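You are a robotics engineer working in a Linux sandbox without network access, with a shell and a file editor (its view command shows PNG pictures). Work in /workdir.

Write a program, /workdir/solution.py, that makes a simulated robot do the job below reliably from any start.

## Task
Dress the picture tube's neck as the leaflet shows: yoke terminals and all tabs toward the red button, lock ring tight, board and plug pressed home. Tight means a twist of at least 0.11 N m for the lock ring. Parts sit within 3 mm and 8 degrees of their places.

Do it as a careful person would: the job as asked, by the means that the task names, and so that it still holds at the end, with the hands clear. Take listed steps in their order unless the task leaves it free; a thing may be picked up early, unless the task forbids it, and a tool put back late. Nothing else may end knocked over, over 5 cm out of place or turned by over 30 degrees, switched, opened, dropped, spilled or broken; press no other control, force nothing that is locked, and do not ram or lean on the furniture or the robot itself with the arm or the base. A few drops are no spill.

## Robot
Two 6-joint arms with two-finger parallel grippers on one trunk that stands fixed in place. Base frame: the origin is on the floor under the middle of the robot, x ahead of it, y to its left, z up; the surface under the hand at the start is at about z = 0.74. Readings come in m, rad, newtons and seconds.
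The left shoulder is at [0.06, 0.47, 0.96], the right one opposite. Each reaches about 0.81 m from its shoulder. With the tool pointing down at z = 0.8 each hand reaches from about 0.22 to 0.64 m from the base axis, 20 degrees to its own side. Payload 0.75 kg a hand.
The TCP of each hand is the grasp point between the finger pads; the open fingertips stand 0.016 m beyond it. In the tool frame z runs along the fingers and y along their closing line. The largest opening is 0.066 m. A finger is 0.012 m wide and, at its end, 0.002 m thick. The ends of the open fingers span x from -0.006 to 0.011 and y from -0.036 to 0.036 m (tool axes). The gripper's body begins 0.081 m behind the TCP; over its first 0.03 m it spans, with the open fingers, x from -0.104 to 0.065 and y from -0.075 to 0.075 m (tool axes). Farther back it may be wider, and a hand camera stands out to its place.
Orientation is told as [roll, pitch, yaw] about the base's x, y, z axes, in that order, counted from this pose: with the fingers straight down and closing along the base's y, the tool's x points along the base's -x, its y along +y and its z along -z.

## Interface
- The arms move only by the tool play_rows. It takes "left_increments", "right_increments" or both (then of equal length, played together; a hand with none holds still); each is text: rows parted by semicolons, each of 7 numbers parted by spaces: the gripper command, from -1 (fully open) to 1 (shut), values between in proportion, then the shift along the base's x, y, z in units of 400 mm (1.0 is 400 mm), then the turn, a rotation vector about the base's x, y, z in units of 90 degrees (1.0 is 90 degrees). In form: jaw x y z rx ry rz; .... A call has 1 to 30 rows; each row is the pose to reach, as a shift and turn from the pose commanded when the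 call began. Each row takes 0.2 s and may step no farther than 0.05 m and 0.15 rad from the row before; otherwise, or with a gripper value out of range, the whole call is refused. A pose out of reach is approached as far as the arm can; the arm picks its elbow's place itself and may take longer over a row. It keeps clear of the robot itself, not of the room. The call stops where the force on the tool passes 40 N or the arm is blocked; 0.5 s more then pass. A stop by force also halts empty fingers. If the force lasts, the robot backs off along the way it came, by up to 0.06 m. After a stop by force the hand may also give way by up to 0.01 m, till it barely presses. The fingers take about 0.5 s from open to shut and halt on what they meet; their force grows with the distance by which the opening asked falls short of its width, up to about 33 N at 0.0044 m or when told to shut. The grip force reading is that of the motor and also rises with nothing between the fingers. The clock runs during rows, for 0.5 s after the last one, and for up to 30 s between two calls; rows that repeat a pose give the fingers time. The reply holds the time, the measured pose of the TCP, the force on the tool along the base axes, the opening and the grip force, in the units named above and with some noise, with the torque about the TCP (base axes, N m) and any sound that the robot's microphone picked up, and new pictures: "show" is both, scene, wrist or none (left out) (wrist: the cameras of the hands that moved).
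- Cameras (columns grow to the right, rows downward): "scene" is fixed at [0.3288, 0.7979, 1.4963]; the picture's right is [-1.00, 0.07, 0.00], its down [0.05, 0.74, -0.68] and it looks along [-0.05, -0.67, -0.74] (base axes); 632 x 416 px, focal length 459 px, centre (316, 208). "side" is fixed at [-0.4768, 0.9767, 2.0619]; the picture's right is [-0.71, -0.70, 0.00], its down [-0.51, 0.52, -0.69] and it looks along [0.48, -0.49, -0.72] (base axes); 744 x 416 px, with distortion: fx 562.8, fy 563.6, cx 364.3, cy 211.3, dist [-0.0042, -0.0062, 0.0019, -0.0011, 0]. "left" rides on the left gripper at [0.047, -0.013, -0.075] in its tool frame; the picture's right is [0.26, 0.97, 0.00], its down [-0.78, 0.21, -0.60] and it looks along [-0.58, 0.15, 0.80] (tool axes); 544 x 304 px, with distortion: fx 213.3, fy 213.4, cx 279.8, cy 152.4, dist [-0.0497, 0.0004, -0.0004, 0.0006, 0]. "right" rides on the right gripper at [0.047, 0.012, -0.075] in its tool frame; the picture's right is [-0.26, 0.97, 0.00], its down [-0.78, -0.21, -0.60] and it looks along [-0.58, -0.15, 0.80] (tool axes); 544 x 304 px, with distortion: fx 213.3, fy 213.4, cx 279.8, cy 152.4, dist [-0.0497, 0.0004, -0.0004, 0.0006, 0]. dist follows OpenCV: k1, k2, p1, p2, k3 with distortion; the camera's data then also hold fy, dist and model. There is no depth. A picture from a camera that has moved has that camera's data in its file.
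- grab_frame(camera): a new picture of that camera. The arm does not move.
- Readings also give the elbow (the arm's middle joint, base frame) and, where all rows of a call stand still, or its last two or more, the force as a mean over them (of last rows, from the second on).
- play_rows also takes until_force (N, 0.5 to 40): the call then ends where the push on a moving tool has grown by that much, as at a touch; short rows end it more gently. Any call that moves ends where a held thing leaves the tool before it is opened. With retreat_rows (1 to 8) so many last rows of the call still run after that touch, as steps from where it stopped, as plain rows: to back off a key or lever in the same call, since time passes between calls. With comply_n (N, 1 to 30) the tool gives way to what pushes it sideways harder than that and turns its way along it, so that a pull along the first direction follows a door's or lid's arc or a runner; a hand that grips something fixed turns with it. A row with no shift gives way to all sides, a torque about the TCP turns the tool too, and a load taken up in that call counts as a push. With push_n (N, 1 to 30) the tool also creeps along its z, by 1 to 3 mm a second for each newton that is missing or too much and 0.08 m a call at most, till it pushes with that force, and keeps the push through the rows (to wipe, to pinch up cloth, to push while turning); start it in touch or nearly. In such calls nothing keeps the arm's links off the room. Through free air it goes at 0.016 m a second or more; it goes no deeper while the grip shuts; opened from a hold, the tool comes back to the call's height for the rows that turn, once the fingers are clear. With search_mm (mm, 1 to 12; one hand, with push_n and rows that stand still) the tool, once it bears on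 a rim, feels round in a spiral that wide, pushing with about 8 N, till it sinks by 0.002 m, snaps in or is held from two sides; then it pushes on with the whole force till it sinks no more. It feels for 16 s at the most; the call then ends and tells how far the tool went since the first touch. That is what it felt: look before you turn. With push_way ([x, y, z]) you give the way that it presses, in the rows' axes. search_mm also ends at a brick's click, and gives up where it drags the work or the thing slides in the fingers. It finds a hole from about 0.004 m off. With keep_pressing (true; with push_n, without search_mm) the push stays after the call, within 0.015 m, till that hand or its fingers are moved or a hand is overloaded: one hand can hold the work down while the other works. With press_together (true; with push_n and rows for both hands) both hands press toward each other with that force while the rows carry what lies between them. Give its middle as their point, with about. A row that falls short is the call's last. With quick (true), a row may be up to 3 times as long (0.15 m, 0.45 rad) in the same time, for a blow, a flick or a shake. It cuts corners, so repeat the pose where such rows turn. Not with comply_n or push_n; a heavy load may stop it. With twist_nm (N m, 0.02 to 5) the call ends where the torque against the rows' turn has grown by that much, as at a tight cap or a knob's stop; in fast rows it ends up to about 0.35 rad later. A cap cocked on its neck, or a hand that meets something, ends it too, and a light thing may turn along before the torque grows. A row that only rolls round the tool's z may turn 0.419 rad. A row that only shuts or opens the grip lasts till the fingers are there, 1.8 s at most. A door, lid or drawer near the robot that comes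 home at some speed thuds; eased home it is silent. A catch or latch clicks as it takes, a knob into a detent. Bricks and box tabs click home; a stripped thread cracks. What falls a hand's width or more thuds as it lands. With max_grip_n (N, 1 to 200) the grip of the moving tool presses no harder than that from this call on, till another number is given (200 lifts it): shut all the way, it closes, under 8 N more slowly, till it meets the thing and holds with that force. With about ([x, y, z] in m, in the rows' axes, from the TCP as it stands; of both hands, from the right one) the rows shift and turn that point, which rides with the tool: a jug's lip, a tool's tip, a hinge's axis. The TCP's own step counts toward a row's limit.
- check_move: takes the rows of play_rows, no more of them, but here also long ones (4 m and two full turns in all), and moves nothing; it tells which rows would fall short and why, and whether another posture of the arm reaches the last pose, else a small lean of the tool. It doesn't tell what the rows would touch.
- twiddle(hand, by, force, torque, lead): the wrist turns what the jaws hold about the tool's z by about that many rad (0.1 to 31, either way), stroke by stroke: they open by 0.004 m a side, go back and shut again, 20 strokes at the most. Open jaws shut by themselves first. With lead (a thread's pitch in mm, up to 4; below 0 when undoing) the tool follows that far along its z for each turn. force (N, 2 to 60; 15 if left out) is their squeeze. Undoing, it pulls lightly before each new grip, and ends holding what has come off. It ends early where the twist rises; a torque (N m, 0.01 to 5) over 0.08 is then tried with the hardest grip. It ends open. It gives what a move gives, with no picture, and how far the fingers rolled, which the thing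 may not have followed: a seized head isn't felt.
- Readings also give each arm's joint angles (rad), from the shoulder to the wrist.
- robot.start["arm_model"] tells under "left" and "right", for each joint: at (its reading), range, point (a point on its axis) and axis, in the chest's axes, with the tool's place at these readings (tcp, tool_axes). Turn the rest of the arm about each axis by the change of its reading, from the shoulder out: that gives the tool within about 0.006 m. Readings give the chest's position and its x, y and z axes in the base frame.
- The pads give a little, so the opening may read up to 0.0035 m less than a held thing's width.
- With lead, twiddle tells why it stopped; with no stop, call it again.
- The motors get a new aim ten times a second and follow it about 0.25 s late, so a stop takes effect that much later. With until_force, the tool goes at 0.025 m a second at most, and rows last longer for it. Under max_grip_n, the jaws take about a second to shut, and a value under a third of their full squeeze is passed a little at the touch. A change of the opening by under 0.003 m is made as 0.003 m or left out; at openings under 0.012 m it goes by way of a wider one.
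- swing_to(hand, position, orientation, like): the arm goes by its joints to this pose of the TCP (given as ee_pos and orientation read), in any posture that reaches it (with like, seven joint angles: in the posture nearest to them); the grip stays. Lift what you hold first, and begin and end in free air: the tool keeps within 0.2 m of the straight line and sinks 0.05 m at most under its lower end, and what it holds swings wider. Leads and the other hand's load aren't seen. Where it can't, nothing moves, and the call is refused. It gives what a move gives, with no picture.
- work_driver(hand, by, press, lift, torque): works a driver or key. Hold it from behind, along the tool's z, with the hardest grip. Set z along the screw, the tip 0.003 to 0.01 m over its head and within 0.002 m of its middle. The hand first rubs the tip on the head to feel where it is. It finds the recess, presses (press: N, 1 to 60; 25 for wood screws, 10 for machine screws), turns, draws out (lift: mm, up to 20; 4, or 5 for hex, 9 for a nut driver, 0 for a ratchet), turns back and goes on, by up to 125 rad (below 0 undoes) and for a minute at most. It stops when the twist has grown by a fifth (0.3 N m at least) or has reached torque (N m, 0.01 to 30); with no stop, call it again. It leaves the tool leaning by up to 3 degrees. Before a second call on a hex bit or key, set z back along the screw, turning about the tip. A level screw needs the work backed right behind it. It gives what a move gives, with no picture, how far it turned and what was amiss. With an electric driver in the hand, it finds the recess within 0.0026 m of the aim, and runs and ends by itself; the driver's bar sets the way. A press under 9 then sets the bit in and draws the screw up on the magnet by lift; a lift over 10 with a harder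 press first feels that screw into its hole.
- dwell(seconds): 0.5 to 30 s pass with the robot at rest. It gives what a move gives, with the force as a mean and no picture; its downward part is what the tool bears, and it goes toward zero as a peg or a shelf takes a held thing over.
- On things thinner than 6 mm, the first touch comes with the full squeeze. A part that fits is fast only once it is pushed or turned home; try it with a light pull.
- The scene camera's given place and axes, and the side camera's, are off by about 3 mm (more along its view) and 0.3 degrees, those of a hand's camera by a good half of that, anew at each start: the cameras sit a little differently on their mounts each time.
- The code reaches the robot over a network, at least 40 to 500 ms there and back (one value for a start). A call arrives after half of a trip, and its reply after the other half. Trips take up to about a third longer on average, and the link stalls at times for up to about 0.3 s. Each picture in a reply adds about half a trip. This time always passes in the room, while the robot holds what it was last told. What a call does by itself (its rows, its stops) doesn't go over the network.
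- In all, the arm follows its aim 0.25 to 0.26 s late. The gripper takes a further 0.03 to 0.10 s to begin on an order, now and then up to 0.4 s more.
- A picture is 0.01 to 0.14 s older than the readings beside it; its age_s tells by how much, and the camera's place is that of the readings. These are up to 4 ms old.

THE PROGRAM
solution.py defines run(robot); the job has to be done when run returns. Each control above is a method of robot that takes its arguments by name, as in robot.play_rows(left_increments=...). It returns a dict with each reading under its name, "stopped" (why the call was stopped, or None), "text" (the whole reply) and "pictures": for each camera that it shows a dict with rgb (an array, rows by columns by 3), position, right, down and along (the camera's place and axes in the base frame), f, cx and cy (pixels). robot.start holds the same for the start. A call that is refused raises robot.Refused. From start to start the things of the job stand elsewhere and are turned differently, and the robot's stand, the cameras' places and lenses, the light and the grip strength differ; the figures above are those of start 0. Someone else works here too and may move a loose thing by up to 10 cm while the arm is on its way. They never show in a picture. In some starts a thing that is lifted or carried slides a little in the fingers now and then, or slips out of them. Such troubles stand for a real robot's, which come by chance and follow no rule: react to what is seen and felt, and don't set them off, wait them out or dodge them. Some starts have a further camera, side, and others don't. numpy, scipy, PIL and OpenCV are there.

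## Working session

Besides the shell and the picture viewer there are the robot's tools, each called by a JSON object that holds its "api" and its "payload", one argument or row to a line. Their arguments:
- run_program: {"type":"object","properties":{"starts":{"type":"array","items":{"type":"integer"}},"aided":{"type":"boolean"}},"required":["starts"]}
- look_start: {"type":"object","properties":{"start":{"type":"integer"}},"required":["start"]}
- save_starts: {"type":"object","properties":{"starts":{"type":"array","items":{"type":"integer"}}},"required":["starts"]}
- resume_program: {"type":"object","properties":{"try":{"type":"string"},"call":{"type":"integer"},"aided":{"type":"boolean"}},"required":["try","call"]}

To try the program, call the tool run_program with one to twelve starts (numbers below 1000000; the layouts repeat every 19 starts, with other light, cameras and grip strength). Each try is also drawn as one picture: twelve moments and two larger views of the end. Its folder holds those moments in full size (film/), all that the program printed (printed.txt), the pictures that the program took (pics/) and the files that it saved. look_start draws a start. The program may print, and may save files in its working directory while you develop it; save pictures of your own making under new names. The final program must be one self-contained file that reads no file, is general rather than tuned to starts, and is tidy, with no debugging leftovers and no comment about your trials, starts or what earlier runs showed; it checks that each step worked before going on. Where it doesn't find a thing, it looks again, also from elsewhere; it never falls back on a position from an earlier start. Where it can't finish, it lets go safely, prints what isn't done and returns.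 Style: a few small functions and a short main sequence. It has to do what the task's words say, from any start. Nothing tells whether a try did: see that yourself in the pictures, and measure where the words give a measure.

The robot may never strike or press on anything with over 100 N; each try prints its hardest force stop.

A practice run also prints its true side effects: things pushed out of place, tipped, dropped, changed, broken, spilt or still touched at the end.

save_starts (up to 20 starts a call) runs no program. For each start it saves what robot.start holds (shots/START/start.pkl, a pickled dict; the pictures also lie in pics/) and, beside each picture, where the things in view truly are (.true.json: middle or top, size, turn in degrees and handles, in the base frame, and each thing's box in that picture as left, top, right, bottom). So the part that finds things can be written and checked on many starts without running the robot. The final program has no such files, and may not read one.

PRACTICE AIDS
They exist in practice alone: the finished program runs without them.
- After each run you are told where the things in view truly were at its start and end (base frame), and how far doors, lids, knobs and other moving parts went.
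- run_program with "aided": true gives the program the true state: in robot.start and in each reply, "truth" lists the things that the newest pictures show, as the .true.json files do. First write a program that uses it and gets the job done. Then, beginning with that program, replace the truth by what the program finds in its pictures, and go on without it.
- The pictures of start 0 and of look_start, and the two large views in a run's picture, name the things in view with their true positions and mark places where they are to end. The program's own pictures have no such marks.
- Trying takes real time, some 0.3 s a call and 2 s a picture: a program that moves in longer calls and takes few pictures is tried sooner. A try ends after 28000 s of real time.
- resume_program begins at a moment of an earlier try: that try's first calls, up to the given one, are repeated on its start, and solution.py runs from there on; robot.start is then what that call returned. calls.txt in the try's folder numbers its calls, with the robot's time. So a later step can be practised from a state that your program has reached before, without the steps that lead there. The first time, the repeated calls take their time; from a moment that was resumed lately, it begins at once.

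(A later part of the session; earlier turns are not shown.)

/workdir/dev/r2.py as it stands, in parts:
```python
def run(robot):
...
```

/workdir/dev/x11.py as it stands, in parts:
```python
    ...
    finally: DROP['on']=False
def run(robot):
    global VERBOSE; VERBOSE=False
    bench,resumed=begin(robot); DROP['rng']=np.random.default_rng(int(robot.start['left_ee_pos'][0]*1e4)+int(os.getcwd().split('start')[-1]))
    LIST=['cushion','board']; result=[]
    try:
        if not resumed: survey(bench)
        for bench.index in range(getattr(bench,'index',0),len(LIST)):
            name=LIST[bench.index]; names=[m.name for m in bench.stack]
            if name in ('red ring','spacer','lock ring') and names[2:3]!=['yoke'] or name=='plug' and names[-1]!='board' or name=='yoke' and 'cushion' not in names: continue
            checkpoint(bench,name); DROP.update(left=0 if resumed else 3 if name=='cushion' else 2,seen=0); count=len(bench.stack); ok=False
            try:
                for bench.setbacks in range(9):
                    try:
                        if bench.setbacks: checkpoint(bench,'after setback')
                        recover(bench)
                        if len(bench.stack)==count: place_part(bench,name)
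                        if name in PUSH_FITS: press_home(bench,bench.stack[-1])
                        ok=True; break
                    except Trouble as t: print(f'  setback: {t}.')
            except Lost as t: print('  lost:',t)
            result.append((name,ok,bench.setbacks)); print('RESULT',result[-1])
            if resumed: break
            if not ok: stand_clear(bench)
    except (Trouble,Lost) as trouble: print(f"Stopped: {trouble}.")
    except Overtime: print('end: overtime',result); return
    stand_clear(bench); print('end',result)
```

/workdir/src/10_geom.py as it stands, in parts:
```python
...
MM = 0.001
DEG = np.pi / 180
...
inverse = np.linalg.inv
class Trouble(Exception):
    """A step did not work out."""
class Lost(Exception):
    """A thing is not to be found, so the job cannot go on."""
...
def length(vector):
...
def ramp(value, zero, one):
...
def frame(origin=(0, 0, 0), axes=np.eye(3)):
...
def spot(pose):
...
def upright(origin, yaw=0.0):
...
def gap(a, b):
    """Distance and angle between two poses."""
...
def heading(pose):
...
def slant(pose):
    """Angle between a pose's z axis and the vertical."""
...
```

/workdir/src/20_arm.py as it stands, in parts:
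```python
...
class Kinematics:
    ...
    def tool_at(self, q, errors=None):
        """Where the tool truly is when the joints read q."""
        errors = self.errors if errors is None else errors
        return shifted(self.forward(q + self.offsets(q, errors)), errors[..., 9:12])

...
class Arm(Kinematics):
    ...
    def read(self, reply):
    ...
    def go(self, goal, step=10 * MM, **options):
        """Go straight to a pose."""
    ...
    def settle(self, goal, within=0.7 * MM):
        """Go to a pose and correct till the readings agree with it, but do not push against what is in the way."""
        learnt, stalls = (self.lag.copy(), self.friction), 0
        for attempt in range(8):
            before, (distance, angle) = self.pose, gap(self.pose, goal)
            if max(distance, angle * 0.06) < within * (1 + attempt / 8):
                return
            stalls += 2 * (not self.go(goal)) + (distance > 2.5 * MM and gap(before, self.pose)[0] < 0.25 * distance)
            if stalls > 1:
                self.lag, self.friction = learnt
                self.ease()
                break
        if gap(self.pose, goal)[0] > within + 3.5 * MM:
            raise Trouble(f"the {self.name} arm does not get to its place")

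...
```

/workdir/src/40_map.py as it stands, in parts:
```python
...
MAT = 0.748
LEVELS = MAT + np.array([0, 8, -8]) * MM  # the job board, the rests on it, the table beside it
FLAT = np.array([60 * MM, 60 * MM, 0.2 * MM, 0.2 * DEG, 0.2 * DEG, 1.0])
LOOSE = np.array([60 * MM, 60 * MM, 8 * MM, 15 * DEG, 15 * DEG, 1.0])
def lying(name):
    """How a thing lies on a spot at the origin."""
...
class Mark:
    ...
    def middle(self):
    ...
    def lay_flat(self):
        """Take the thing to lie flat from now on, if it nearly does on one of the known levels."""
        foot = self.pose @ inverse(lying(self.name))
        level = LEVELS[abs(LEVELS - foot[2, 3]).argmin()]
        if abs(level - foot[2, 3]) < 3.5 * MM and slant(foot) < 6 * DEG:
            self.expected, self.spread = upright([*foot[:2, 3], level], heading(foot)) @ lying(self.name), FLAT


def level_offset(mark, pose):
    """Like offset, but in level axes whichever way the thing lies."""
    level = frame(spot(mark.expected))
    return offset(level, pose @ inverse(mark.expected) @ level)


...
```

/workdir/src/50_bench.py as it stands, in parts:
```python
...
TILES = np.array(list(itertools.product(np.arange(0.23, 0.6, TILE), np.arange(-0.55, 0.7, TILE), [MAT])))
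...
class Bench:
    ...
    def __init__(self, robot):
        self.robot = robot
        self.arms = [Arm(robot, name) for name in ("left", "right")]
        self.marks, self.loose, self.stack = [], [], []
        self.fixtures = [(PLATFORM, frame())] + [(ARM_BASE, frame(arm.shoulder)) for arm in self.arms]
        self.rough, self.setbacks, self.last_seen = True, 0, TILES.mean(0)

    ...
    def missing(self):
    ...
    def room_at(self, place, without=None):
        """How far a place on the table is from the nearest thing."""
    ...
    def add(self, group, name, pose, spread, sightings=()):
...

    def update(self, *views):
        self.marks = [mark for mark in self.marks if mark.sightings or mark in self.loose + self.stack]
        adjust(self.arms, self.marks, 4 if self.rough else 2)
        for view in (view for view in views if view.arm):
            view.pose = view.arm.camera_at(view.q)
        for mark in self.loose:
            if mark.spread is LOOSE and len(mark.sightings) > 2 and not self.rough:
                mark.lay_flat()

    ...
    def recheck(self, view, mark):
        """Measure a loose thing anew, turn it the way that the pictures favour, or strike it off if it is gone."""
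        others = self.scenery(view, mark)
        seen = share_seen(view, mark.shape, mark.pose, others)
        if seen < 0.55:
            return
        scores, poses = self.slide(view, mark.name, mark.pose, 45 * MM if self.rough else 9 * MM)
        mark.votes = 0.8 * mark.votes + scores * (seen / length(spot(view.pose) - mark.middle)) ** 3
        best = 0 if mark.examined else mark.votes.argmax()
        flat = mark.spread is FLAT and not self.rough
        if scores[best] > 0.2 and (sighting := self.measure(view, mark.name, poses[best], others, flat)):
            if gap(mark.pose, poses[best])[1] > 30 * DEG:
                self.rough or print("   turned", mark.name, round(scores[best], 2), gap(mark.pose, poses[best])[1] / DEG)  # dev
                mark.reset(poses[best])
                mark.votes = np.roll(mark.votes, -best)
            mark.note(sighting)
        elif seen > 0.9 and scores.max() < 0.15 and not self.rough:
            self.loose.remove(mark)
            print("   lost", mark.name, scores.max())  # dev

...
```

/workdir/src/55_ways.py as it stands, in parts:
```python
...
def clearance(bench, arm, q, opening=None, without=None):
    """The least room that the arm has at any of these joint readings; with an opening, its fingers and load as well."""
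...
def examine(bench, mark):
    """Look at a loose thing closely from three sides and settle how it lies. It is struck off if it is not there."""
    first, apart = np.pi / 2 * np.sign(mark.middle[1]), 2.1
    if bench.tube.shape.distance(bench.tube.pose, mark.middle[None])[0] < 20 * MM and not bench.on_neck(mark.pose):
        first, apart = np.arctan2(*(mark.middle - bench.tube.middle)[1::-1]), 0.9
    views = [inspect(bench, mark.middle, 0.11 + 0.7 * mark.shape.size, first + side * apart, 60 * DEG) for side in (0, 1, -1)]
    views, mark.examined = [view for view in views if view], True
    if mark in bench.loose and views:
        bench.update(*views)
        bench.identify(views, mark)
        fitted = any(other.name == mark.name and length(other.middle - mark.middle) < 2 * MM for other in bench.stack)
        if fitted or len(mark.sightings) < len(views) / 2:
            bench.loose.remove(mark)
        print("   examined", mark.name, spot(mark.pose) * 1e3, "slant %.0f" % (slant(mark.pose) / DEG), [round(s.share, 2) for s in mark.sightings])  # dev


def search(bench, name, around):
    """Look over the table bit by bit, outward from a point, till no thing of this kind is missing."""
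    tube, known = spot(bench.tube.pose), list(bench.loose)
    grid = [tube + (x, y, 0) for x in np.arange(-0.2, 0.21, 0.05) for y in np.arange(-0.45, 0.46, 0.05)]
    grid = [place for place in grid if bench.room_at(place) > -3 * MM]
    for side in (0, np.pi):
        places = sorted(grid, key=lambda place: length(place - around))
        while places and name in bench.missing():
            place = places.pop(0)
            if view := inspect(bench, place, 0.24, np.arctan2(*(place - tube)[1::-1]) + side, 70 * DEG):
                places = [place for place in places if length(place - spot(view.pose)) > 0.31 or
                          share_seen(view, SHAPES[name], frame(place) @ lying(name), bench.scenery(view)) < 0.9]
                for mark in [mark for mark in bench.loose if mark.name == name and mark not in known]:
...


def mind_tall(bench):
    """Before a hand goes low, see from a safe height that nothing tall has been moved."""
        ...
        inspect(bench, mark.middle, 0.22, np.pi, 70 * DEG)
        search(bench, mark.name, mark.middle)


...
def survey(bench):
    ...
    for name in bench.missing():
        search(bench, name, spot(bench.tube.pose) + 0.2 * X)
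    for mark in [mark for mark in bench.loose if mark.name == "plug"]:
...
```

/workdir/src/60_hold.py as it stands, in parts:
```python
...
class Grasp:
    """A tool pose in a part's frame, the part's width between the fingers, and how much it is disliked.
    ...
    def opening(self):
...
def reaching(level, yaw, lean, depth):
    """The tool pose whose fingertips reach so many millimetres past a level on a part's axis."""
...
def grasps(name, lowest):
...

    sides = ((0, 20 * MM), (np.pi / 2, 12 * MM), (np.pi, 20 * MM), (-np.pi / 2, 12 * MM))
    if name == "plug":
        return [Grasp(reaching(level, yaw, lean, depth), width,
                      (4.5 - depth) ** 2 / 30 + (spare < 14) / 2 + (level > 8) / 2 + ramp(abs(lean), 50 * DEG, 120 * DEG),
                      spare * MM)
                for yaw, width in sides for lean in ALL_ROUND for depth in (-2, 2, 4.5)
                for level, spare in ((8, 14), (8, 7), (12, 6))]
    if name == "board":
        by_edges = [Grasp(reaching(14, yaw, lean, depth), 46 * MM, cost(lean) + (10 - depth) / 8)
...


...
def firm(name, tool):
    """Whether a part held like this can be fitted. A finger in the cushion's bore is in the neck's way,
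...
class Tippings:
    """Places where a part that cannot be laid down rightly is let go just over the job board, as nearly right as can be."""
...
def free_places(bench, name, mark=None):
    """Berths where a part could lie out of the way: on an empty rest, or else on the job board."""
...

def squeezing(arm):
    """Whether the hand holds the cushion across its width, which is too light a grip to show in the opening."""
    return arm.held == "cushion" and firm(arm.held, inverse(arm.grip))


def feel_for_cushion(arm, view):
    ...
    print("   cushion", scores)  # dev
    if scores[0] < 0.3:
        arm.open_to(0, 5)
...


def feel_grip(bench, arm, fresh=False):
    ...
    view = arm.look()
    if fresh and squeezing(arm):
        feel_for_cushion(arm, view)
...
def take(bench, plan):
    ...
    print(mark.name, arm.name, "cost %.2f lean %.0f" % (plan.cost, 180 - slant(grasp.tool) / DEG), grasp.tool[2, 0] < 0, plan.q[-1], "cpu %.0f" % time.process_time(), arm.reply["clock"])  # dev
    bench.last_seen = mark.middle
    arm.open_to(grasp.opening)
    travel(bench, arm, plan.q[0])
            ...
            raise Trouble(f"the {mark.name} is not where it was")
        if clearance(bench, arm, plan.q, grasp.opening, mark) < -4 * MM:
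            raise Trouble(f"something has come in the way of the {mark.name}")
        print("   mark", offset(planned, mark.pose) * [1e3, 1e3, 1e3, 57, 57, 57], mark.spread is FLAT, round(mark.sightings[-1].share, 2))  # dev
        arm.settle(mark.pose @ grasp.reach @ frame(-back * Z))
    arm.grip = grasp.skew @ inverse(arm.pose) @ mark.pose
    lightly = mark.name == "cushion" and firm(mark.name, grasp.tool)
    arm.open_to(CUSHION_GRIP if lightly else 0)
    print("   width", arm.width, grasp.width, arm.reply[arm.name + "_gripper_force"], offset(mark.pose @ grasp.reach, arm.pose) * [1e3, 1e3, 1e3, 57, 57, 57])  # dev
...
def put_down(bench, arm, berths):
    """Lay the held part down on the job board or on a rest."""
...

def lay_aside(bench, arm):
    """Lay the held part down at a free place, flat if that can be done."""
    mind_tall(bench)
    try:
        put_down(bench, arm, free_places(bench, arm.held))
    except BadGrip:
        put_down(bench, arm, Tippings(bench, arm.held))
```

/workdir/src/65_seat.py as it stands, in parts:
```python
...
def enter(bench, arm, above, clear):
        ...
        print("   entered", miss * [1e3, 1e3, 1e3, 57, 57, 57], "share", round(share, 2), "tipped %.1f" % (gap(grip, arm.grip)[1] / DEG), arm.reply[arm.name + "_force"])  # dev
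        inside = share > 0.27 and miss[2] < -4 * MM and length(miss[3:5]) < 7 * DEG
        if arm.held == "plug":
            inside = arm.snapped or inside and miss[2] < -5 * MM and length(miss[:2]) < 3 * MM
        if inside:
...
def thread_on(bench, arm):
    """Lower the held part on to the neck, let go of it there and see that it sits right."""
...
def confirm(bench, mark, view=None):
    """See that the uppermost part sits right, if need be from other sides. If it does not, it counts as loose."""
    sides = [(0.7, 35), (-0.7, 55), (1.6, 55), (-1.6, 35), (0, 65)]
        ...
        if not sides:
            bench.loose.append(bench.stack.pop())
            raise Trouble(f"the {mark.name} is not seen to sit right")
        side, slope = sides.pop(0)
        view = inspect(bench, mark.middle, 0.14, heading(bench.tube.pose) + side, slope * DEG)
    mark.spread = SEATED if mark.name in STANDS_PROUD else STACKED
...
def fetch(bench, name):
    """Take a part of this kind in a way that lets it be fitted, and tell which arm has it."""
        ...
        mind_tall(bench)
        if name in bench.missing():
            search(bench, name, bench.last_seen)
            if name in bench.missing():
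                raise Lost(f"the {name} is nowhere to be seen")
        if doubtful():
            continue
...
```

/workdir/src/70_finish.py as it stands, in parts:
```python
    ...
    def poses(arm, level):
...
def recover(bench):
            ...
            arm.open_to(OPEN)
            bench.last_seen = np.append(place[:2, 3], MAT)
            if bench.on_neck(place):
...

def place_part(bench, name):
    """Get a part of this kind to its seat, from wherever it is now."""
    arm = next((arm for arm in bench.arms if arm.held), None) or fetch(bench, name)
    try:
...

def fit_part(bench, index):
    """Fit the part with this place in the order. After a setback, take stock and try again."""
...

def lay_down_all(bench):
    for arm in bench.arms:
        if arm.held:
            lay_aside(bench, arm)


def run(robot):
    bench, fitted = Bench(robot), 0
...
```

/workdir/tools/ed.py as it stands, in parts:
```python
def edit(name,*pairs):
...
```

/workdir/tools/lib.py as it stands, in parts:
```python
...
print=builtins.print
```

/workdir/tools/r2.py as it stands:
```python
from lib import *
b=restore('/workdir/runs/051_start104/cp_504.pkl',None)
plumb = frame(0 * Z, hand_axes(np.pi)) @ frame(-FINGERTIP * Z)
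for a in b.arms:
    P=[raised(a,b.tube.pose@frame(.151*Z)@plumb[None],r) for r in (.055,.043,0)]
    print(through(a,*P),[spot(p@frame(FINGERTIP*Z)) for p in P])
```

```bash
cd /workdir; cat > /tmp/e1.py <<'EOF'
exec(open('/workdir/tools/ed.py').read())
edit('20_arm',
(("        learnt, stalls = (self.lag.copy(), self.friction), 0","                self.lag, self.friction = learnt"),
'''        learnt, strain = (self.lag.copy(), self.friction), 0
        for attempt in range(12):
            before, (distance, angle) = self.pose, gap(self.pose, goal)
            if max(distance, angle * 0.06) < within * (1 + attempt / 8):
                return
            done = self.go(goal)
            strain += distance * (gap(before, self.pose)[0] < 0.25 * distance)
            if not done or strain > 10 * MM:
'''))
edit('40_map',
(("        foot = self.pose @ inverse(lying(self.name))","\n\ndef level_offset"),
'''        sides = lying(self.name) @ upright(0 * Z, np.array([0, np.pi]))
        foot, side = min(zip(self.pose @ inverse(sides), sides), key=lambda pair: slant(pair[0]))
        level = LEVELS[abs(LEVELS - foot[2, 3]).argmin()]
        if abs(level - foot[2, 3]) < 3.5 * MM and slant(foot) < (9 if self.name == "plug" else 6) * DEG:
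            self.expected, self.spread = upright([*foot[:2, 3], level], heading(foot)) @ side, FLAT
'''))
edit('50_bench',
("self.rough, self.setbacks, self.last_seen = True, 0, TILES.mean(0)","self.rough, self.setbacks, self.last_seen = True, 0, {}"),
("    def update(self, *views):",'''    def strike_off(self, mark):
        self.loose.remove(mark)
        self.last_seen[mark.name] = np.append(mark.middle[:2], MAT)

    def update(self, *views):'''),
("            self.loose.remove(mark)\n            print(\"   lost\"","            self.strike_off(mark)\n            print(\"   lost\""))
edit('55_ways',
(("    if mark in bench.loose and views:","        bench.update(*views)"),
'''    if mark not in bench.loose and mark.name in bench.missing():
        mark = bench.add(bench.loose, mark.name, mark.pose, LOOSE)
        mark.examined = True
    if mark in bench.loose and views:
'''),
("            bench.loose.remove(mark)\n        print(","            bench.strike_off(mark)\n        print("),
('''def search(bench, name, around):
    """Look over the table bit by bit, outward from a point, till no thing of this kind is missing."""
    tube, known = spot(bench.tube.pose), list(bench.loose)
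''','''def search(bench, name):
    """Look over the table bit by bit, outward from where it was last, till no thing of this kind is missing."""
    if name not in bench.missing():
        return
    tube, known = spot(bench.tube.pose), list(bench.loose)
    around = bench.last_seen.get(name, tube + 0.2 * X)
'''),
("        search(bench, mark.name, mark.middle)\n","    search(bench, \"yoke\")\n"),
("search(bench, name, spot(bench.tube.pose) + 0.2 * X)","search(bench, name)"))
edit('60_hold',
("    bench.last_seen = mark.middle\n",""),
("        if clearance(bench, arm, plan.q, grasp.opening, mark) < -4 * MM:\n            raise Trouble(f\"something has come in the way",
 "        if clearance(bench, arm, plan.q, grasp.opening, mark) < -4 * MM or \"yoke\" in bench.missing():\n            raise Trouble(f\"something may have come in the way"),
("    bench.loose.remove(mark)\n    aside","    bench.strike_off(mark)\n    aside"),
("scores[0] < 0.3:","scores[0] < 0.42:"),
("(level > 8) / 2 + ramp(abs(lean), 50 * DEG, 120 * DEG),\n                      spare * MM)",
 "(level > 8) / 2 + ramp(abs(lean), 50 * DEG, 120 * DEG),\n                      spare * MM)"))
EOF
python3 /tmp/e1.py; cat tools/ed.py; python3 - <<'EOF'
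import sys; sys.path.insert(0,'/workdir/tools')
from lib import *
for lean in (-98,-90,-75,-68,-60,-45,45,60,90):
    t=reaching(8,0,lean*DEG,4.5); print(lean,t[2,0]<0,'camera height over plug foot',(spot(t@frame([.047,0,-.075]))[2]*1e3).round())
EOF
cat tools/p2.py
```

```text
def edit(name,*pairs):
    p=f'/workdir/src/{name}.py'; s=open(p).read()
    for a,b in pairs:
        if isinstance(a,tuple):
            i=s.index(a[0]); j=s.index(a[1],i) if a[1] else len(s); s=s[:i]+b+s[j:]
        else:
            assert a in s,a; s=s.replace(a,b)
    open(p,'w').write(s)
-98 False camera height over plug foot 40.0
-90 False camera height over plug foot 52.0
-75 False camera height over plug foot 73.0
-68 False camera height over plug foot 81.0
-60 False camera height over plug foot 89.0
-45 False camera height over plug foot 100.0
45 True camera height over plug foot 38.0
60 True camera height over plug foot 13.0
90 True camera height over plug foot -36.0
"""plans for every layout, from true poses"""
from lib import *
import lib; lib.VERBOSE=False
def ideal(s):
    class Stub: pass
    r=Stub(); r.start=pickle.load(open(f'/workdir/shots/{s}/start.pkl','rb')); b=Bench(r); b.rough=False
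    for n,P in true_poses(s): b.add(b.stack if n=='tube' else b.loose,n,P,FLAT)
    t=[x for x in truth(s) if 'plug' in x['name']][0]
    b.add(b.loose,'plug',upright(t['centre'],(t['yaw']-90)*DEG)@frame(0*Z,turn(Y,t['tilt']*DEG))@frame(-4*MM*Z),FLAT)
    b.fixtures+=[(REST,upright(spot(m.pose),np.pi)) for m in b.loose if m.name in ON_RESTS]+[(SHAPES['holder'],frame(spot(b.tube.pose)+(.08,-.275,0)))]
    return b
if __name__=='__main__':
  lib.print=lambda *a:None
  for s in map(int,sys.argv[1:]):
    b=ideal(s); txt=f'start {s}:'
    for name in ORDER:
        t=time.time(); plan,st=plan_for(b,name); marks=[m for m in b.loose if m.name==name]
        if plan.cost>1 or st or name=='plug': txt+=f' | {name} {plan.cost:.1f}'+(f' {plan.arm.name[0]} lean {180-slant(plan.grasp.tool)/DEG:.0f}' if plan.arm else '')+(' FERRY' if st else '')+' %.0fs'%(time.time()-t)
        b.loose.remove(plan.mark or marks[0]); b.add(b.stack,name,seat_for(b,name),SEATED)
    print(txt,flush=True)
```

```bash
cd /workdir; cat > /tmp/e2.py <<'EOF'
exec(open('/workdir/tools/ed.py').read())
edit('60_hold',
(("    if name == \"plug\":\n        return [Grasp(reaching(level","    if name == \"board\":"),
'''    if name == "plug":  # with the camera low, the socket would be out of sight
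        return [Grasp(reaching(level, yaw, lean, depth), width, (4.5 - depth) ** 2 / 30 + (spare < 14) / 2 + (level > 8) / 2
                      + ramp(abs(lean), 50 * DEG, 120 * DEG) + 2 * ramp(lean, 60 * DEG, 83 * DEG), spare * MM)
                for yaw, width in sides for lean in ALL_ROUND for depth in (-2, 2, 4.5)
                for level, spare in ((8, 14), (8, 7), (12, 6))]
'''),
(("def lay_aside(bench, arm):",None),
'''def lay_aside(bench, arm):
    """Lay the held part down where a hand has room, flat if that can be done."""
    mind_tall(bench)
    berths = free_places(bench, arm.held)
    berths.costs += [ramp(bench.room_at(place + 75 * MM * Z), 0.11, 0.04) for place in spot(berths.poses[:, 0])]
    try:
        put_down(bench, arm, berths)
    except BadGrip:
        put_down(bench, arm, Tippings(bench, arm.held))
'''))
edit('65_seat',
(("        inside = share > 0.27","            return shift"),
'''        inside = share > 0.27 and miss[2] < -4 * MM and length(miss[3:5]) < 7 * DEG
        if arm.snapped if arm.held == "plug" else inside:
'''),
('''            bench.loose.append(bench.stack.pop())
''','''            bench.loose.append(bench.stack.pop())
            if mark.name == "cushion":
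                bench.strike_off(mark)
'''),
("If it does not, it counts as loose.\"\"\"","If it does not, it counts as loose,\n    and the cushion, which cannot catch on the neck, as gone.\"\"\""),
('''        if name in bench.missing():
            search(bench, name, bench.last_seen)
            if name in bench.missing():
                raise Lost(f"the {name} is nowhere to be seen")
''','''        search(bench, name)
        if name in bench.missing():
            raise Lost(f"the {name} is nowhere to be seen")
'''))
edit('70_finish',
("bench.last_seen = np.append","bench.last_seen[name] = np.append"),
(("    arm = next((arm for arm in bench.arms if arm.held), None) or fetch","def fit_part"),
'''    try:
        thread_on(bench, next((arm for arm in bench.arms if arm.held), None) or fetch(bench, name))
    except BadGrip:
        lay_down_all(bench)
        raise


'''),
(("def lay_down_all(bench):","def run("),""),
("def place_part(",'''def lay_down_all(bench):
    for arm in bench.arms:
        if arm.held:
            lay_aside(bench, arm)


def place_part('''))
EOF
python3 /tmp/e2.py; cd tools; python3 names.py | head; (python3 p2.py 0 1 2 3 4 5 6 7 8 9 > /tmp/a.txt 2>&1 &  python3 p2.py 10 11 12 13 14 15 16 17 18 > /tmp/b.txt 2>&1; wait); cat /tmp/a.txt /tmp/b.txt | cut -c1-250
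```

```text
unused local __init__ z
unused local __init__ x
unused local distance local
unused local match rgb
unused local match rays
unused local genexpr image
unused local expected_edges keep
unused local missing found
unused local scenery camera
unused local examine first
start 0: | red ring 1.0 r lean 8 FERRY 8s | yellow ring 0.0 r lean 8 FERRY 11s | board 2.0 l lean 45 0s | plug 3.3 r lean 60 FERRY 6s
start 1: | yellow ring 1.1 r lean 40 1s | yellow ring 1.1 r lean 40 0s | board 1.9 l lean 38 0s | plug 1.0 r lean 83 0s
start 2: | blue ring 0.3 r lean 8 FERRY 11s | plug 2.8 r lean 75 FERRY 8s
start 3: | cushion 1.2 l lean 32 5s | plug 0.2 r lean 53 0s
start 4: | yellow ring 1.5 l lean 16 1s | plug 0.5 r lean 53 FERRY 5s
start 5: | cushion 1.6 l lean 8 6s | plug 0.2 r lean 53 0s
start 6: | plug 0.2 r lean 53 0s
start 7: | red ring 1.8 r lean 40 1s | yellow ring 1.7 r lean 48 1s | plug 0.9 r lean 90 FERRY 10s
start 8: | cushion 1.6 l lean 8 5s | plug 0.4 r lean 60 0s
start 9: | cushion 1.6 l lean 8 4s | plug 0.5 r lean 83 0s
start 10: | cushion 1.6 l lean 8 4s | plug 0.9 r lean 60 0s
start 11: | cushion 1.5 l lean 24 5s | blue ring 0.5 r lean 16 FERRY 11s | plug 0.2 r lean 53 0s
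start 12: | blue ring 0.0 l lean 8 FERRY 17s | plug 1.2 r lean 105 0s
start 13: | plug 0.2 r lean 53 0s
start 14: | cushion 1.0 l lean 40 9s | red ring 1.0 r lean 8 FERRY 14s | yellow ring 0.0 r lean 8 FERRY 13s | plug 1.3 r lean 75 FERRY 7s
start 15: | yellow ring 1.1 r lean 40 1s | yellow ring 1.0 r lean 40 1s | board 1.1 r lean 45 0s | plug 0.8 r lean 75 0s
start 16: | plug 0.4 r lean 60 0s
start 17: | cushion 1.0 l lean 40 9s | red ring 1.0 r lean 8 FERRY 8s | yellow ring 0.0 r lean 8 FERRY 16s | board 2.0 l lean 45 0s | plug 0.8 r lean 75 FERRY 6s
start 18: | cushion 1.5 l lean 24 6s | plug 2.1 r lean 113 22s
```

```bash
cd /workdir; cat > /tmp/e3.py <<'EOF'
exec(open('/workdir/tools/ed.py').read())
edit('65_seat',
('''        if name in bench.missing():
            raise Lost(f"the {name} is nowhere to be seen")
''','''        if gone := {name, "yoke"} & {*bench.missing()}:
            raise Lost(f"the {gone.pop()} is nowhere to be seen")
'''))
edit('60_hold',
('''    arm.grip = grasp.skew @ inverse(arm.pose) @ mark.pose
    lightly = mark.name == "cushion" and firm(mark.name, grasp.tool)
''','''    arm.grip = grasp.skew @ inverse(arm.pose) @ mark.pose
    lightly = squeezing(mark.name, grasp.tool)
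'''),
('''def squeezing(arm):
    """Whether the hand holds the cushion across its width, which is too light a grip to show in the opening."""
    return arm.held == "cushion" and firm(arm.held, inverse(arm.grip))
''','''def squeezing(name, tool):
    """Whether this holds the cushion across its width, which is too light a grip to show in the opening."""
    return name == "cushion" and firm(name, tool)
'''),
("if fresh and squeezing(arm):","if fresh and squeezing(arm.held, inverse(arm.grip)):"))
EOF
python3 /tmp/e3.py; cat tools/build.sh; cat dev/r2.py; cat > tools/final.sh <<'EOF'
#!/bin/bash
# the final program: src without the dev lines
cd /workdir; cat src/*.py | grep -v '  # dev$' > ${1:-solution.py}; python3 -m py_compile ${1:-solution.py} && wc -l ${1:-solution.py}
EOF
chmod +x tools/final.sh; tools/final.sh /tmp/final.py; grep -n "print(\|VERBOSE\|time\.\|truth" /tmp/final.py; cat src/30_vision.py src/40_map.py | sed -n '1,241p;316,350p'; sed -n 1,58p src/15_shapes.py
```

```text
#!/bin/bash
# build.sh [extra files]: solution.py = src/*.py + extras
cd /workdir; cat src/*.py "$@" > solution.py; python3 -m py_compile solution.py && wc -l solution.py
def run(robot):
    global VERBOSE; VERBOSE=False
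    bench,resumed=begin(robot); fitted=0
    try:
        if not resumed:
            survey(bench)
            print('survey cpu %.0f'%time.process_time(),bench.missing(),spot(bench.tube.pose)*1e3)
        for fitted in range(getattr(bench,'index',0),len(ORDER)):
            bench.index=fitted; checkpoint(bench,ORDER[fitted]); fit_part(bench,fitted)
        print("The neck is dressed.")
    except (Trouble,Lost) as trouble:
        print(f"Stopped: {trouble}. Not done: {', '.join(ORDER[fitted:])}.")
    except Overtime: print('end: overtime at',ORDER[fitted],bench.robot.n); return
    stand_clear(bench)
    print('end cpu %.0f clock %.0f calls %d wall %.0f'%(time.process_time(),bench.arms[0].reply['clock'],bench.robot.n,time.time()-bench.robot.t0))
2207 /tmp/final.py
2185:            print(f"Setback: {trouble}.")
2195:            print(f"While standing clear: {trouble}.")
2204:        print("The neck is dressed.")
2206:        print(f"Stopped: {trouble}. Not done: {', '.join(ORDER[fitted:])}.")

# ---------------------------------------------------------------- seeing

# Colours are told by the logarithms of red / green, of green / blue and of the brightness.
# Hues: angle, its spread, least strength. Greys: least and most brightness, least red / green, most strength.
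HUES = {"red": (8, 20, 0.6), "orange": (54, 14, 0.8), "yellow": (84, 13, 0.8), "green": (135, 20, 0.3),
        "blue": (-132, 25, 0.42), "wood": (66, 20, 0.4), "brass": (70, 20, 0.33), "copper": (38, 20, 0.3),
        "felt": (115, 30, 0.25)}
GREYS = {"black": (0, 4.25, -0.1, 0.15), "dark": (0, 4.0, -1, 0.3), "slate": (3.4, 4.45, -0.09, 0.15),
         "grey": (3.9, 5.15, -0.09, 0.15), "glass": (4.35, 6, -0.13, 0.17), "cream": (4.4, 6, -0.07, 0.26),
         "white": (4.4, 6, -0.1, 0.2), "pale": (4, 6, -0.09, 0.17), "shade": (0, 4.15, -1, 0.45)}
ALIKE = ["grey", "glass", "cream", "white", "pale"]  # an edge between two of these need not show
DUSKY = ["black", "slate"]  # between these it shows only at times
MAT_COLOUR = np.array([96, 102, 98])
EDGE_NOISE = 0.6


def tones(rgb):
    red, green, blue = np.moveaxis(np.log(rgb + 6), -1, 0)
    return red - green - 0.12, green - blue - 0.12, (red + green + blue) / 3


def likeness(rgb, colour):
    """How well colours match a named one, from 0 to 1."""
    a, b, light = tones(rgb)
    if colour in HUES:
        hue, spread, least = HUES[colour]
        off = abs(wrap(np.arctan2(b, a) - hue * DEG)) / DEG
        return ramp(off, spread * 1.4, spread * 0.7) * ramp(np.hypot(a, b), least * 0.75, least * 1.15)
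    if colour in GREYS:
        low, high, warm, most = GREYS[colour]
        bright = ramp(light, 4.3, 5.25) if colour == "white" else ramp(np.minimum(light - low, high - light), -0.15, 0.15)
        return bright * ramp(a, warm - 0.035, warm + 0.035) * ramp(np.hypot(a, b), most + 0.05, most - 0.05)
    return 0 * light


def balanced(rgb, samples):
    """A picture scaled so that the job board has its usual colour. samples: the board's pixels in this camera so far."""
    pixels = rgb[::9, ::9].reshape(-1, 3)
    a, b, light = tones(pixels)
    samples.append(pixels[(abs(a + 0.21) < 0.11) & (abs(b + 0.11) < 0.12) & (abs(light - 4.65) < 0.45)])
    pixels = np.concatenate(samples[:12])
    return rgb * (MAT_COLOUR / np.median(pixels, 0)).astype(np.float32) if len(pixels) > 50 else rgb


class View:
    """A picture with its lens. Points and poses given to it are in the camera's frame."""

    def __init__(self, picture, arm=None):
        self.arm, self.q = arm, arm and arm.q
        self.pose = arm.camera_at(self.q) if arm else camera_pose(picture)
        self.focal = np.array([picture["f"], picture.get("fy", picture["f"])])
        self.centre = np.array([picture["cx"], picture["cy"]])
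        self.lens = picture.get("dist", np.zeros(5))
        rgb = balanced(cv2.GaussianBlur(picture["rgb"].astype(np.float32), (0, 0), 0.7), arm.tints if arm else [])
        self.image = np.dstack([rgb, np.ones(rgb.shape[:2], np.float32)])

    def hide(self, placed):
        """Mark the part of the picture that these (shape, pose) pairs cover as unseen."""
        rows, columns = self.image.shape[:2]
        flat = (np.stack(np.meshgrid(np.arange(1, columns, 3), np.arange(1, rows, 3)), -1) - self.centre) / self.focal
        straight = flat
        for _ in range(3):
            straight = flat / (1 + self.lens[0] * np.square(straight).sum(-1, keepdims=True))
        rays = np.dstack([straight, np.ones(flat.shape[:2])])
        free = np.isinf(cast(rays.reshape(-1, 3), placed)[0]).reshape(flat.shape[:2])
        self.image[..., 3] *= cv2.resize(free.astype(np.float32), (columns, rows))

    def project(self, points):
        flat = points[..., :2] / np.maximum(points[..., 2:], MM)
        k1, k2, p1, p2, k3 = self.lens
        r = np.minimum(np.square(flat).sum(-1, keepdims=True), 4)
        scale = 1 + r * (k1 + r * (k2 + r * k3)) + 2 * (flat @ [p2, p1])[..., None]
        return (flat * scale + r * [p2, p1]) * self.focal + self.centre

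    def sample(self, pixels):
        """Colours at a grid of pixels, and whether they are seen."""
        values = cv2.remap(self.image, np.clip(pixels, -9, 9999).astype(np.float32), None, cv2.INTER_LINEAR)
        return values[..., :3], values[..., 3] > 0.9


def match(view, shape, guesses, plane, reach):
    """Slide each guess over a plane, up to reach either way: its best score by colours, and its pose there."""
    points = apply(guesses[::3], shape.points).reshape(-1, 3)
    shadow = points * (spot(plane) @ plane[:3, 2] / (points @ plane[:3, 2]))[:, None]
    half = min(abs(apply(inverse(plane), shadow)).max(), 1.6 * shape.size) + 6 * MM
    cells = 18 if reach > half / 2 else 30
    step, rim, side = half / cells, int(reach / half * cells) + 1, 2 * cells + 1
    ticks = np.arange(-cells - rim, cells + rim + 1) * step
    grid = np.stack(np.meshgrid(ticks, ticks, indexing="ij"), -1) @ plane[:3, :2].T + spot(plane)
    rgb, seen = view.sample(view.project(grid))
    likes = {colour: likeness(rgb, colour) * seen for colour in shape.colours}
    if max(like.sum() for like in likes.values()) < 0.03 * side ** 2:
        return np.zeros(len(guesses)), guesses
    rays = grid[rim:-rim, rim:-rim].reshape(-1, 3)
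    colours = np.array([cast(rays, [(shape, guess)])[1] for guess in guesses]).reshape(-1, side, side)
    scores, weights = 0.0, 1e-6
    for colour, like in likes.items():
        inside = colours == colour
        around = ndimage.maximum_filter(inside, (1, *[1 + 2 * (cells // 9)] * 2)) & ~inside
        within, beside = np.split(mean_under(like, seen, np.concatenate([inside, around])), 2, axis=1)
        weight = np.sqrt(inside.sum((1, 2)))
        scores, weights = scores + weight * (within - beside), weights + weight.mean()
    places = np.column_stack(np.divmod(scores.argmax(0), 2 * rim + 1))
    return scores.max(0) / weights, shifted(guesses, (places - rim) * step @ plane[:3, :2].T)


def mean_under(values, seen, masks):
    """Mean of the seen values under each mask, for every place of the mask."""
    masks = masks.astype(np.float32)
    total, count = (np.array([cv2.matchTemplate(image.astype(np.float32), mask, cv2.TM_CCORR).ravel() for mask in masks]).T
                    for image in (values, seen))
    return total / np.maximum(count, 0.7 * masks.sum((1, 2)) + 1e-6)


def expected_edges(view, shape, pose, others):
    """Points of a shape where the colour should change. With each: whether it is on a lower rim, whether on a
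    round solid, its pixel, the edge's normal there, and the colours before and after."""
    eye = spot(inverse(pose))
    rows = []
    for solid in (solid for solid in shape.solids if solid.rounding is not None):
        for points, along in solid.edges(eye, max(2.5 * length(eye - shape.level * Z) / view.focal[0], MM)):
            across = unit(np.cross(points - eye, along))
            square = np.where(along[:, 2] > 0.5, abs(across).sum(1) if isinstance(solid, Block) else 1,
                              abs(across[:, 2]) + length(across[:, :2]))
            rows.append(np.column_stack([points, along, across, solid.rounding * MM * (square - 1),
                                         points[:, 2] < solid.low + 1e-6, np.full(len(points), isinstance(solid, Pipe))]))
    points, along, across, cut, lower, circular = np.hsplit(np.concatenate(rows), [3, 6, 9, 10, 11])
    reach = length(points - eye)
    (deep_a, a), (deep_b, b) = (cast(apply(pose, points + sign * across * reach[:, None] / view.focal[0]),
                                     [(shape, pose), *others]) for sign in (-0.4, 0.4))
    points = points + across * cut * np.clip(30 * (np.minimum(deep_a, 2) - np.minimum(deep_b, 2)), -1, 1)[:, None]
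    pixels, ahead, aside = (view.project(apply(pose, points + 0.1 * MM * way)) for way in (0, along, across))
    normals = unit(ahead - pixels)[:, ::-1] * [-1, 1]
    normals *= np.sign(((aside - pixels) * normals).sum(1))[:, None]
    keep = (a != b) & (np.maximum(deep_a, deep_b) > 1 - MM / reach)
    keep &= view.sample(pixels[:, None] + normals[:, None] * np.array([[-3], [3]]))[1].all(1)
    return [values[keep] for values in (points, lower, circular, pixels, normals, a, b)]


def find_edges(view, pixels, normals, before, after, width):
    """How far along each normal the one colour turns into the other, and whether it does."""
    ticks = np.arange(-width - 3, width + 3.1, 0.5)
    rgb, seen = view.sample(pixels[:, None] + normals[:, None] * ticks[:, None])
    profile = np.zeros(seen.shape)
    for colour in {*before, *after}:
        profile += likeness(rgb, colour) * (1.0 * (before == colour) - (after == colour))[:, None]
    total, middle = np.cumsum(profile, 1), np.arange(6, len(ticks) - 6)
    first, second = (total[:, middle - 1] - total[:, middle - 6]) / 5, (total[:, middle + 5] - total[:, middle]) / 5
    contrast = length(np.log(rgb[:, middle - 3] + 6) - np.log(rgb[:, middle + 3] + 6))
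    grey = np.isin([before, after], ["grey", "pale"]).any(0)[:, None] * np.maximum(first, -second)
    steps = first - second + 0.3 * (1 + grey) * ramp(contrast, 0.1, 0.7) - 0.15 * abs(ticks[middle]) / width
    steps *= seen[:, middle - 4] & seen[:, middle + 4]
    rough = ticks[middle[steps.argmax(1)]]
    fine = rough
    for _ in range(2):
        rgb = view.sample(pixels[:, None] + normals[:, None] * (fine[:, None] + np.arange(-2.5, 2.6, 0.5))[..., None])[0]
        change = rgb[:, :1] - rgb[:, -1:]
        share = np.clip(((rgb - rgb[:, -1:]) * change).sum(2) / (np.square(change).sum(2) + 1e-6), 0, 1)
        fine = fine - 2.5 + (share[:, 1:] + share[:, :-1]).sum(1) / 4
    return fine, (steps.max(1) > 0.35) & (abs(fine - rough) < 1.8) & (length(change[:, 0]) > 9)


@dataclass
class Sighting:
    """A pose in a camera's frame. For a nudge of it, base + slope @ nudge is the misfit to the picture."""
    arm: "Arm"
    q: np.ndarray
    pose: np.ndarray
    base: np.ndarray
    slope: np.ndarray
    count: int  # edge points that the picture bears out
    share: float  # the same as a share of those that should show

    def misfit(self, view, pose):
        """The misfit for a pose in the base frame."""
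        return self.base + offset(view.pose @ self.pose, pose) @ self.slope.T


def fit(view, shape, guess, spread, pivot, others=(), widths=(5, 3, 2)):
    """Fit a shape's edges to the picture. spread: how far off the guess may be, in the pivot's frame on the shape."""
    state, spread = np.zeros(8), np.append(spread, [0.3, 0.6])

    def placed(change):
        return guess @ pivot @ nudge(change) @ inverse(pivot)

    def misfit(poses, extras):
        """Edges look a little swollen, and dark lower rims a little high: two extra unknowns."""
        local = np.where(circular, points @ turn(Z, heading(inverse(pose) @ poses)), points)
        model = view.project(apply(poses, local + lower * MM * Z * (0.5 + extras[:, 1, None, None])))
        return ((model - pixels) * normals).sum(-1) + extras[:, :1] * outward

    for width in widths:
        pose = placed(state)
        points, lower, circular, pixels, normals, before, after = expected_edges(view, shape, pose, others)
        if len(points) < 12:
            return None
        shift, found = find_edges(view, pixels, normals, before, after, width)
        if found.sum() < 10:
            return None
        due = np.maximum(found, 1 - np.isin([before, after], ALIKE).all(0) - np.isin([before, after], DUSKY).all(0) / 2).sum()
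        outward = (1.0 * np.isin(before, shape.colours) - np.isin(after, shape.colours))[found]
        pixels = pixels + normals * shift[:, None]
        points, lower, circular, pixels, normals = (v[found] for v in (points, lower, circular, pixels, normals))
        for scale in (width / 2, width / 3, width / 5):
            errors, slopes = linearise(lambda step: misfit(placed(state + step), (state + step)[:, 6:]), 8)
            weights = 1 / np.hypot(1, errors / scale) / EDGE_NOISE
            state -= np.linalg.lstsq(np.vstack([slopes * weights[:, None], np.diag(1 / spread)]),
                                     np.append(errors * weights, state / spread), rcond=None)[0]
    best = placed(state)
    errors, slopes = linearise(lambda step: misfit(best @ nudge(step[:, 2:]), state[6:] + step[:, :2]), 8)
    prior = np.column_stack([np.eye(2, 8), state[6:]]) / spread[6:, None]
    root = np.linalg.qr(np.vstack([np.column_stack([slopes, errors]) * weights[:, None], prior]), "r")[2:8, 2:]
    count = (abs(errors) < 0.9).sum()
    return Sighting(view.arm, view.q, best, *blurred(root, best, points.mean(0), 0.008 if circular.any() else 0.025),
                    count, count / due)


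def blurred(root, pose, middle, scale):
    """Base and slope of a fit, weakened by what the camera's pose and the shape's scale round its middle may be off."""
    ray = middle - spot(inverse(pose))
    doubt = np.diag([(0.15 * MM + 0.001 * length(ray)) ** 2] * 3 + [(0.8 * DEG) ** 2] * 3)
    doubt[:3, :3] += np.outer(ray, ray) * scale ** 2
    slope = np.hstack([root[:, :3], root[:, 3:6] + root[:, :3] @ (middle @ SKEW).reshape(3, 3)])
    root = np.linalg.solve(np.linalg.cholesky(np.eye(6) + slope @ doubt @ slope.T), root)
    return root[:, 6], root[:, :6]


def pads_seen(view, pose):
    """How much lighter than its surroundings the board is where its solder pads would be. They tell its ends apart."""
    points = SOLDER_PADS[:, None] + 3 * MM * np.array([0 * X, X, Y, -X, -Y])
    rgb, seen = view.sample(view.project(apply(inverse(view.pose) @ pose, points)))
    return np.mean(tones(rgb)[2] @ [1, -0.25, -0.25, -0.25, -0.25] * seen.all(1))


def share_seen(view, shape, pose, others):
    """How much of a shape, posed in the base frame, is near enough, in the picture and not behind other things."""
    points = apply(inverse(view.pose) @ pose, shape.points[::1 + len(shape.points) // 60])
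    if view.arm and length(points).min() > 0.38:
        return 0.0
    return np.mean(view.sample(view.project(points)[None])[1][0] & (cast(points, others)[0] > 0.97))

    def misfit(steps):
        cameras = arm.camera_at(q, arm.errors + steps[:, None, 6:])
        return base + (slope @ offset(cameras @ seen, marks @ nudge(steps[:, None]))[..., None])[..., 0]

    return linearise(misfit, 6 + len(arm.errors))


def adjust(arms, marks, rounds=2):
    """Find the poses of the marks and the arms' reading errors that explain all sightings best."""
    count = len(ERROR_SPREAD)
    slots = {mark: 2 * count + 6 * i + np.arange(6) for i, mark in enumerate(marks)}
    for _ in range(rounds):
        matrix, pull = np.zeros((2 * count + 6 * len(marks),) * 2), np.zeros(2 * count + 6 * len(marks))

        def add(columns, errors, slopes, weight=1.0):
            matrix[np.ix_(columns, columns)] += weight * slopes.T @ slopes
            pull[columns] += weight * slopes.T @ errors

        for mark in marks:
            add(slots[mark], *linearise(lambda step: level_offset(mark, mark.pose @ nudge(step)) / mark.spread, 6))
        for i, arm in enumerate(arms):
            own = i * count + np.arange(count)
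            add(own, arm.errors / ERROR_SPREAD, np.diag(1 / ERROR_SPREAD))
            pairs = [(mark, s) for mark in marks for s in mark.sightings if s.arm is arm]
            for (mark, _), errors, slopes in zip(pairs, *sighting_misfits(arm, pairs)) if pairs else ():
                add(np.append(slots[mark], own), errors, slopes, 1 / np.sqrt(1 + errors @ errors / 8))
        step = -np.linalg.solve(matrix, pull)
        for i, arm in enumerate(arms):
            arm.errors = arm.errors + step[i * count:(i + 1) * count]
        for mark in marks:
            mark.pose = mark.pose @ nudge(step[slots[mark]] * [1, 1, 1, 1, 1, mark.shape.period != ROUND])


# ---------------------------------------------------------------- shapes (sizes in millimetres)

class Pipe:
    """An upright cylinder, hollow if it has a bore. Edges are measured only where their rounding is given."""

    def __init__(self, colour, radius, bore, heights, rounding=None):
        self.colour, self.rounding = colour, rounding
        self.radius, self.bore = radius * MM, bore * MM
        self.low, self.high = np.array(heights) * MM
        self.points = np.concatenate([self.circle(self.radius, z, 6 * MM)
                                      for z in np.linspace(self.low, self.high, 2 + int((self.high - self.low) / 0.015))])

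    @staticmethod
    def circle(radius, z, spacing):
        angles = np.linspace(0, 2 * np.pi, int(2 * np.pi * radius / spacing) + 4, endpoint=False)
        return np.column_stack([radius * np.cos(angles), radius * np.sin(angles), np.full(len(angles), z)])

    @staticmethod
    def within(radius, origin, rays):
        a, b = np.square(rays[:, :2]).sum(1) + 1e-12, rays[:, :2] @ origin[:2]
        square = b * b - a * (origin[:2] @ origin[:2] - radius ** 2)
        root = np.where(square > 0, np.sqrt(abs(square)), -np.inf)
        return (-b - root) / a, (-b + root) / a

    def hit(self, origin, rays):
        """How far along each ray the solid begins."""
        ends = np.array([[self.low - origin[2]], [self.high - origin[2]]]) / (rays[:, 2] + 1e-12)
        enter, leave = self.within(self.radius, origin, rays)
        near, far = np.maximum(ends.min(0), enter), np.minimum(ends.max(0), leave)
        if self.bore:
            enter, leave = self.within(self.bore, origin, rays)
            near = np.where((enter < near) & (near < leave), leave, near)
        return np.where((0 < near) & (near < far), near, np.inf)

    def distance(self, points):
        r = length(points[:, :2])
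        across = np.maximum(r - self.radius, self.bore - r if self.bore else -1)
        along = np.maximum(self.low - points[:, 2], points[:, 2] - self.high)
        return np.where((across > 0) & (along > 0), np.hypot(across, along), np.maximum(across, along))

    def edges(self, eye, spacing):
        """Points on the rims and on the outline as seen from eye, each with the edge's direction."""
        for radius, z in itertools.product({self.radius, self.bore} - {0}, (self.low, self.high)):
            points = self.circle(radius, z, spacing)
            yield points, unit(np.cross(Z, points))
        if length(eye[:2]) > self.radius:
            heights = np.arange(self.low + spacing, self.high - spacing, spacing)
            for side in (-1, 1):
                angle = np.arctan2(eye[1], eye[0]) + side * np.arccos(self.radius / length(eye[:2]))
                yield turn(Z, angle)[:, 0] * self.radius + np.outer(heights, Z), np.tile(Z, (len(heights), 1))


class Block:
    """A box, or a tapered one if its far end has other sides."""

    def __init__(self, colour, xs, ys, heights, rounding=None, far=None, spacing=12):
        self.colour, self.rounding = colour, rounding
```

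```bash
cd /workdir; rm -f dev/resume.txt; tools/build.sh dev/rec.py dev/r2.py; rm -rf old/src_064; cp -r src old/src_064; df -h /workdir | tail -1
```

```text
2327 solution.py
/dev/vda        252G   11G   71G  13% /
```

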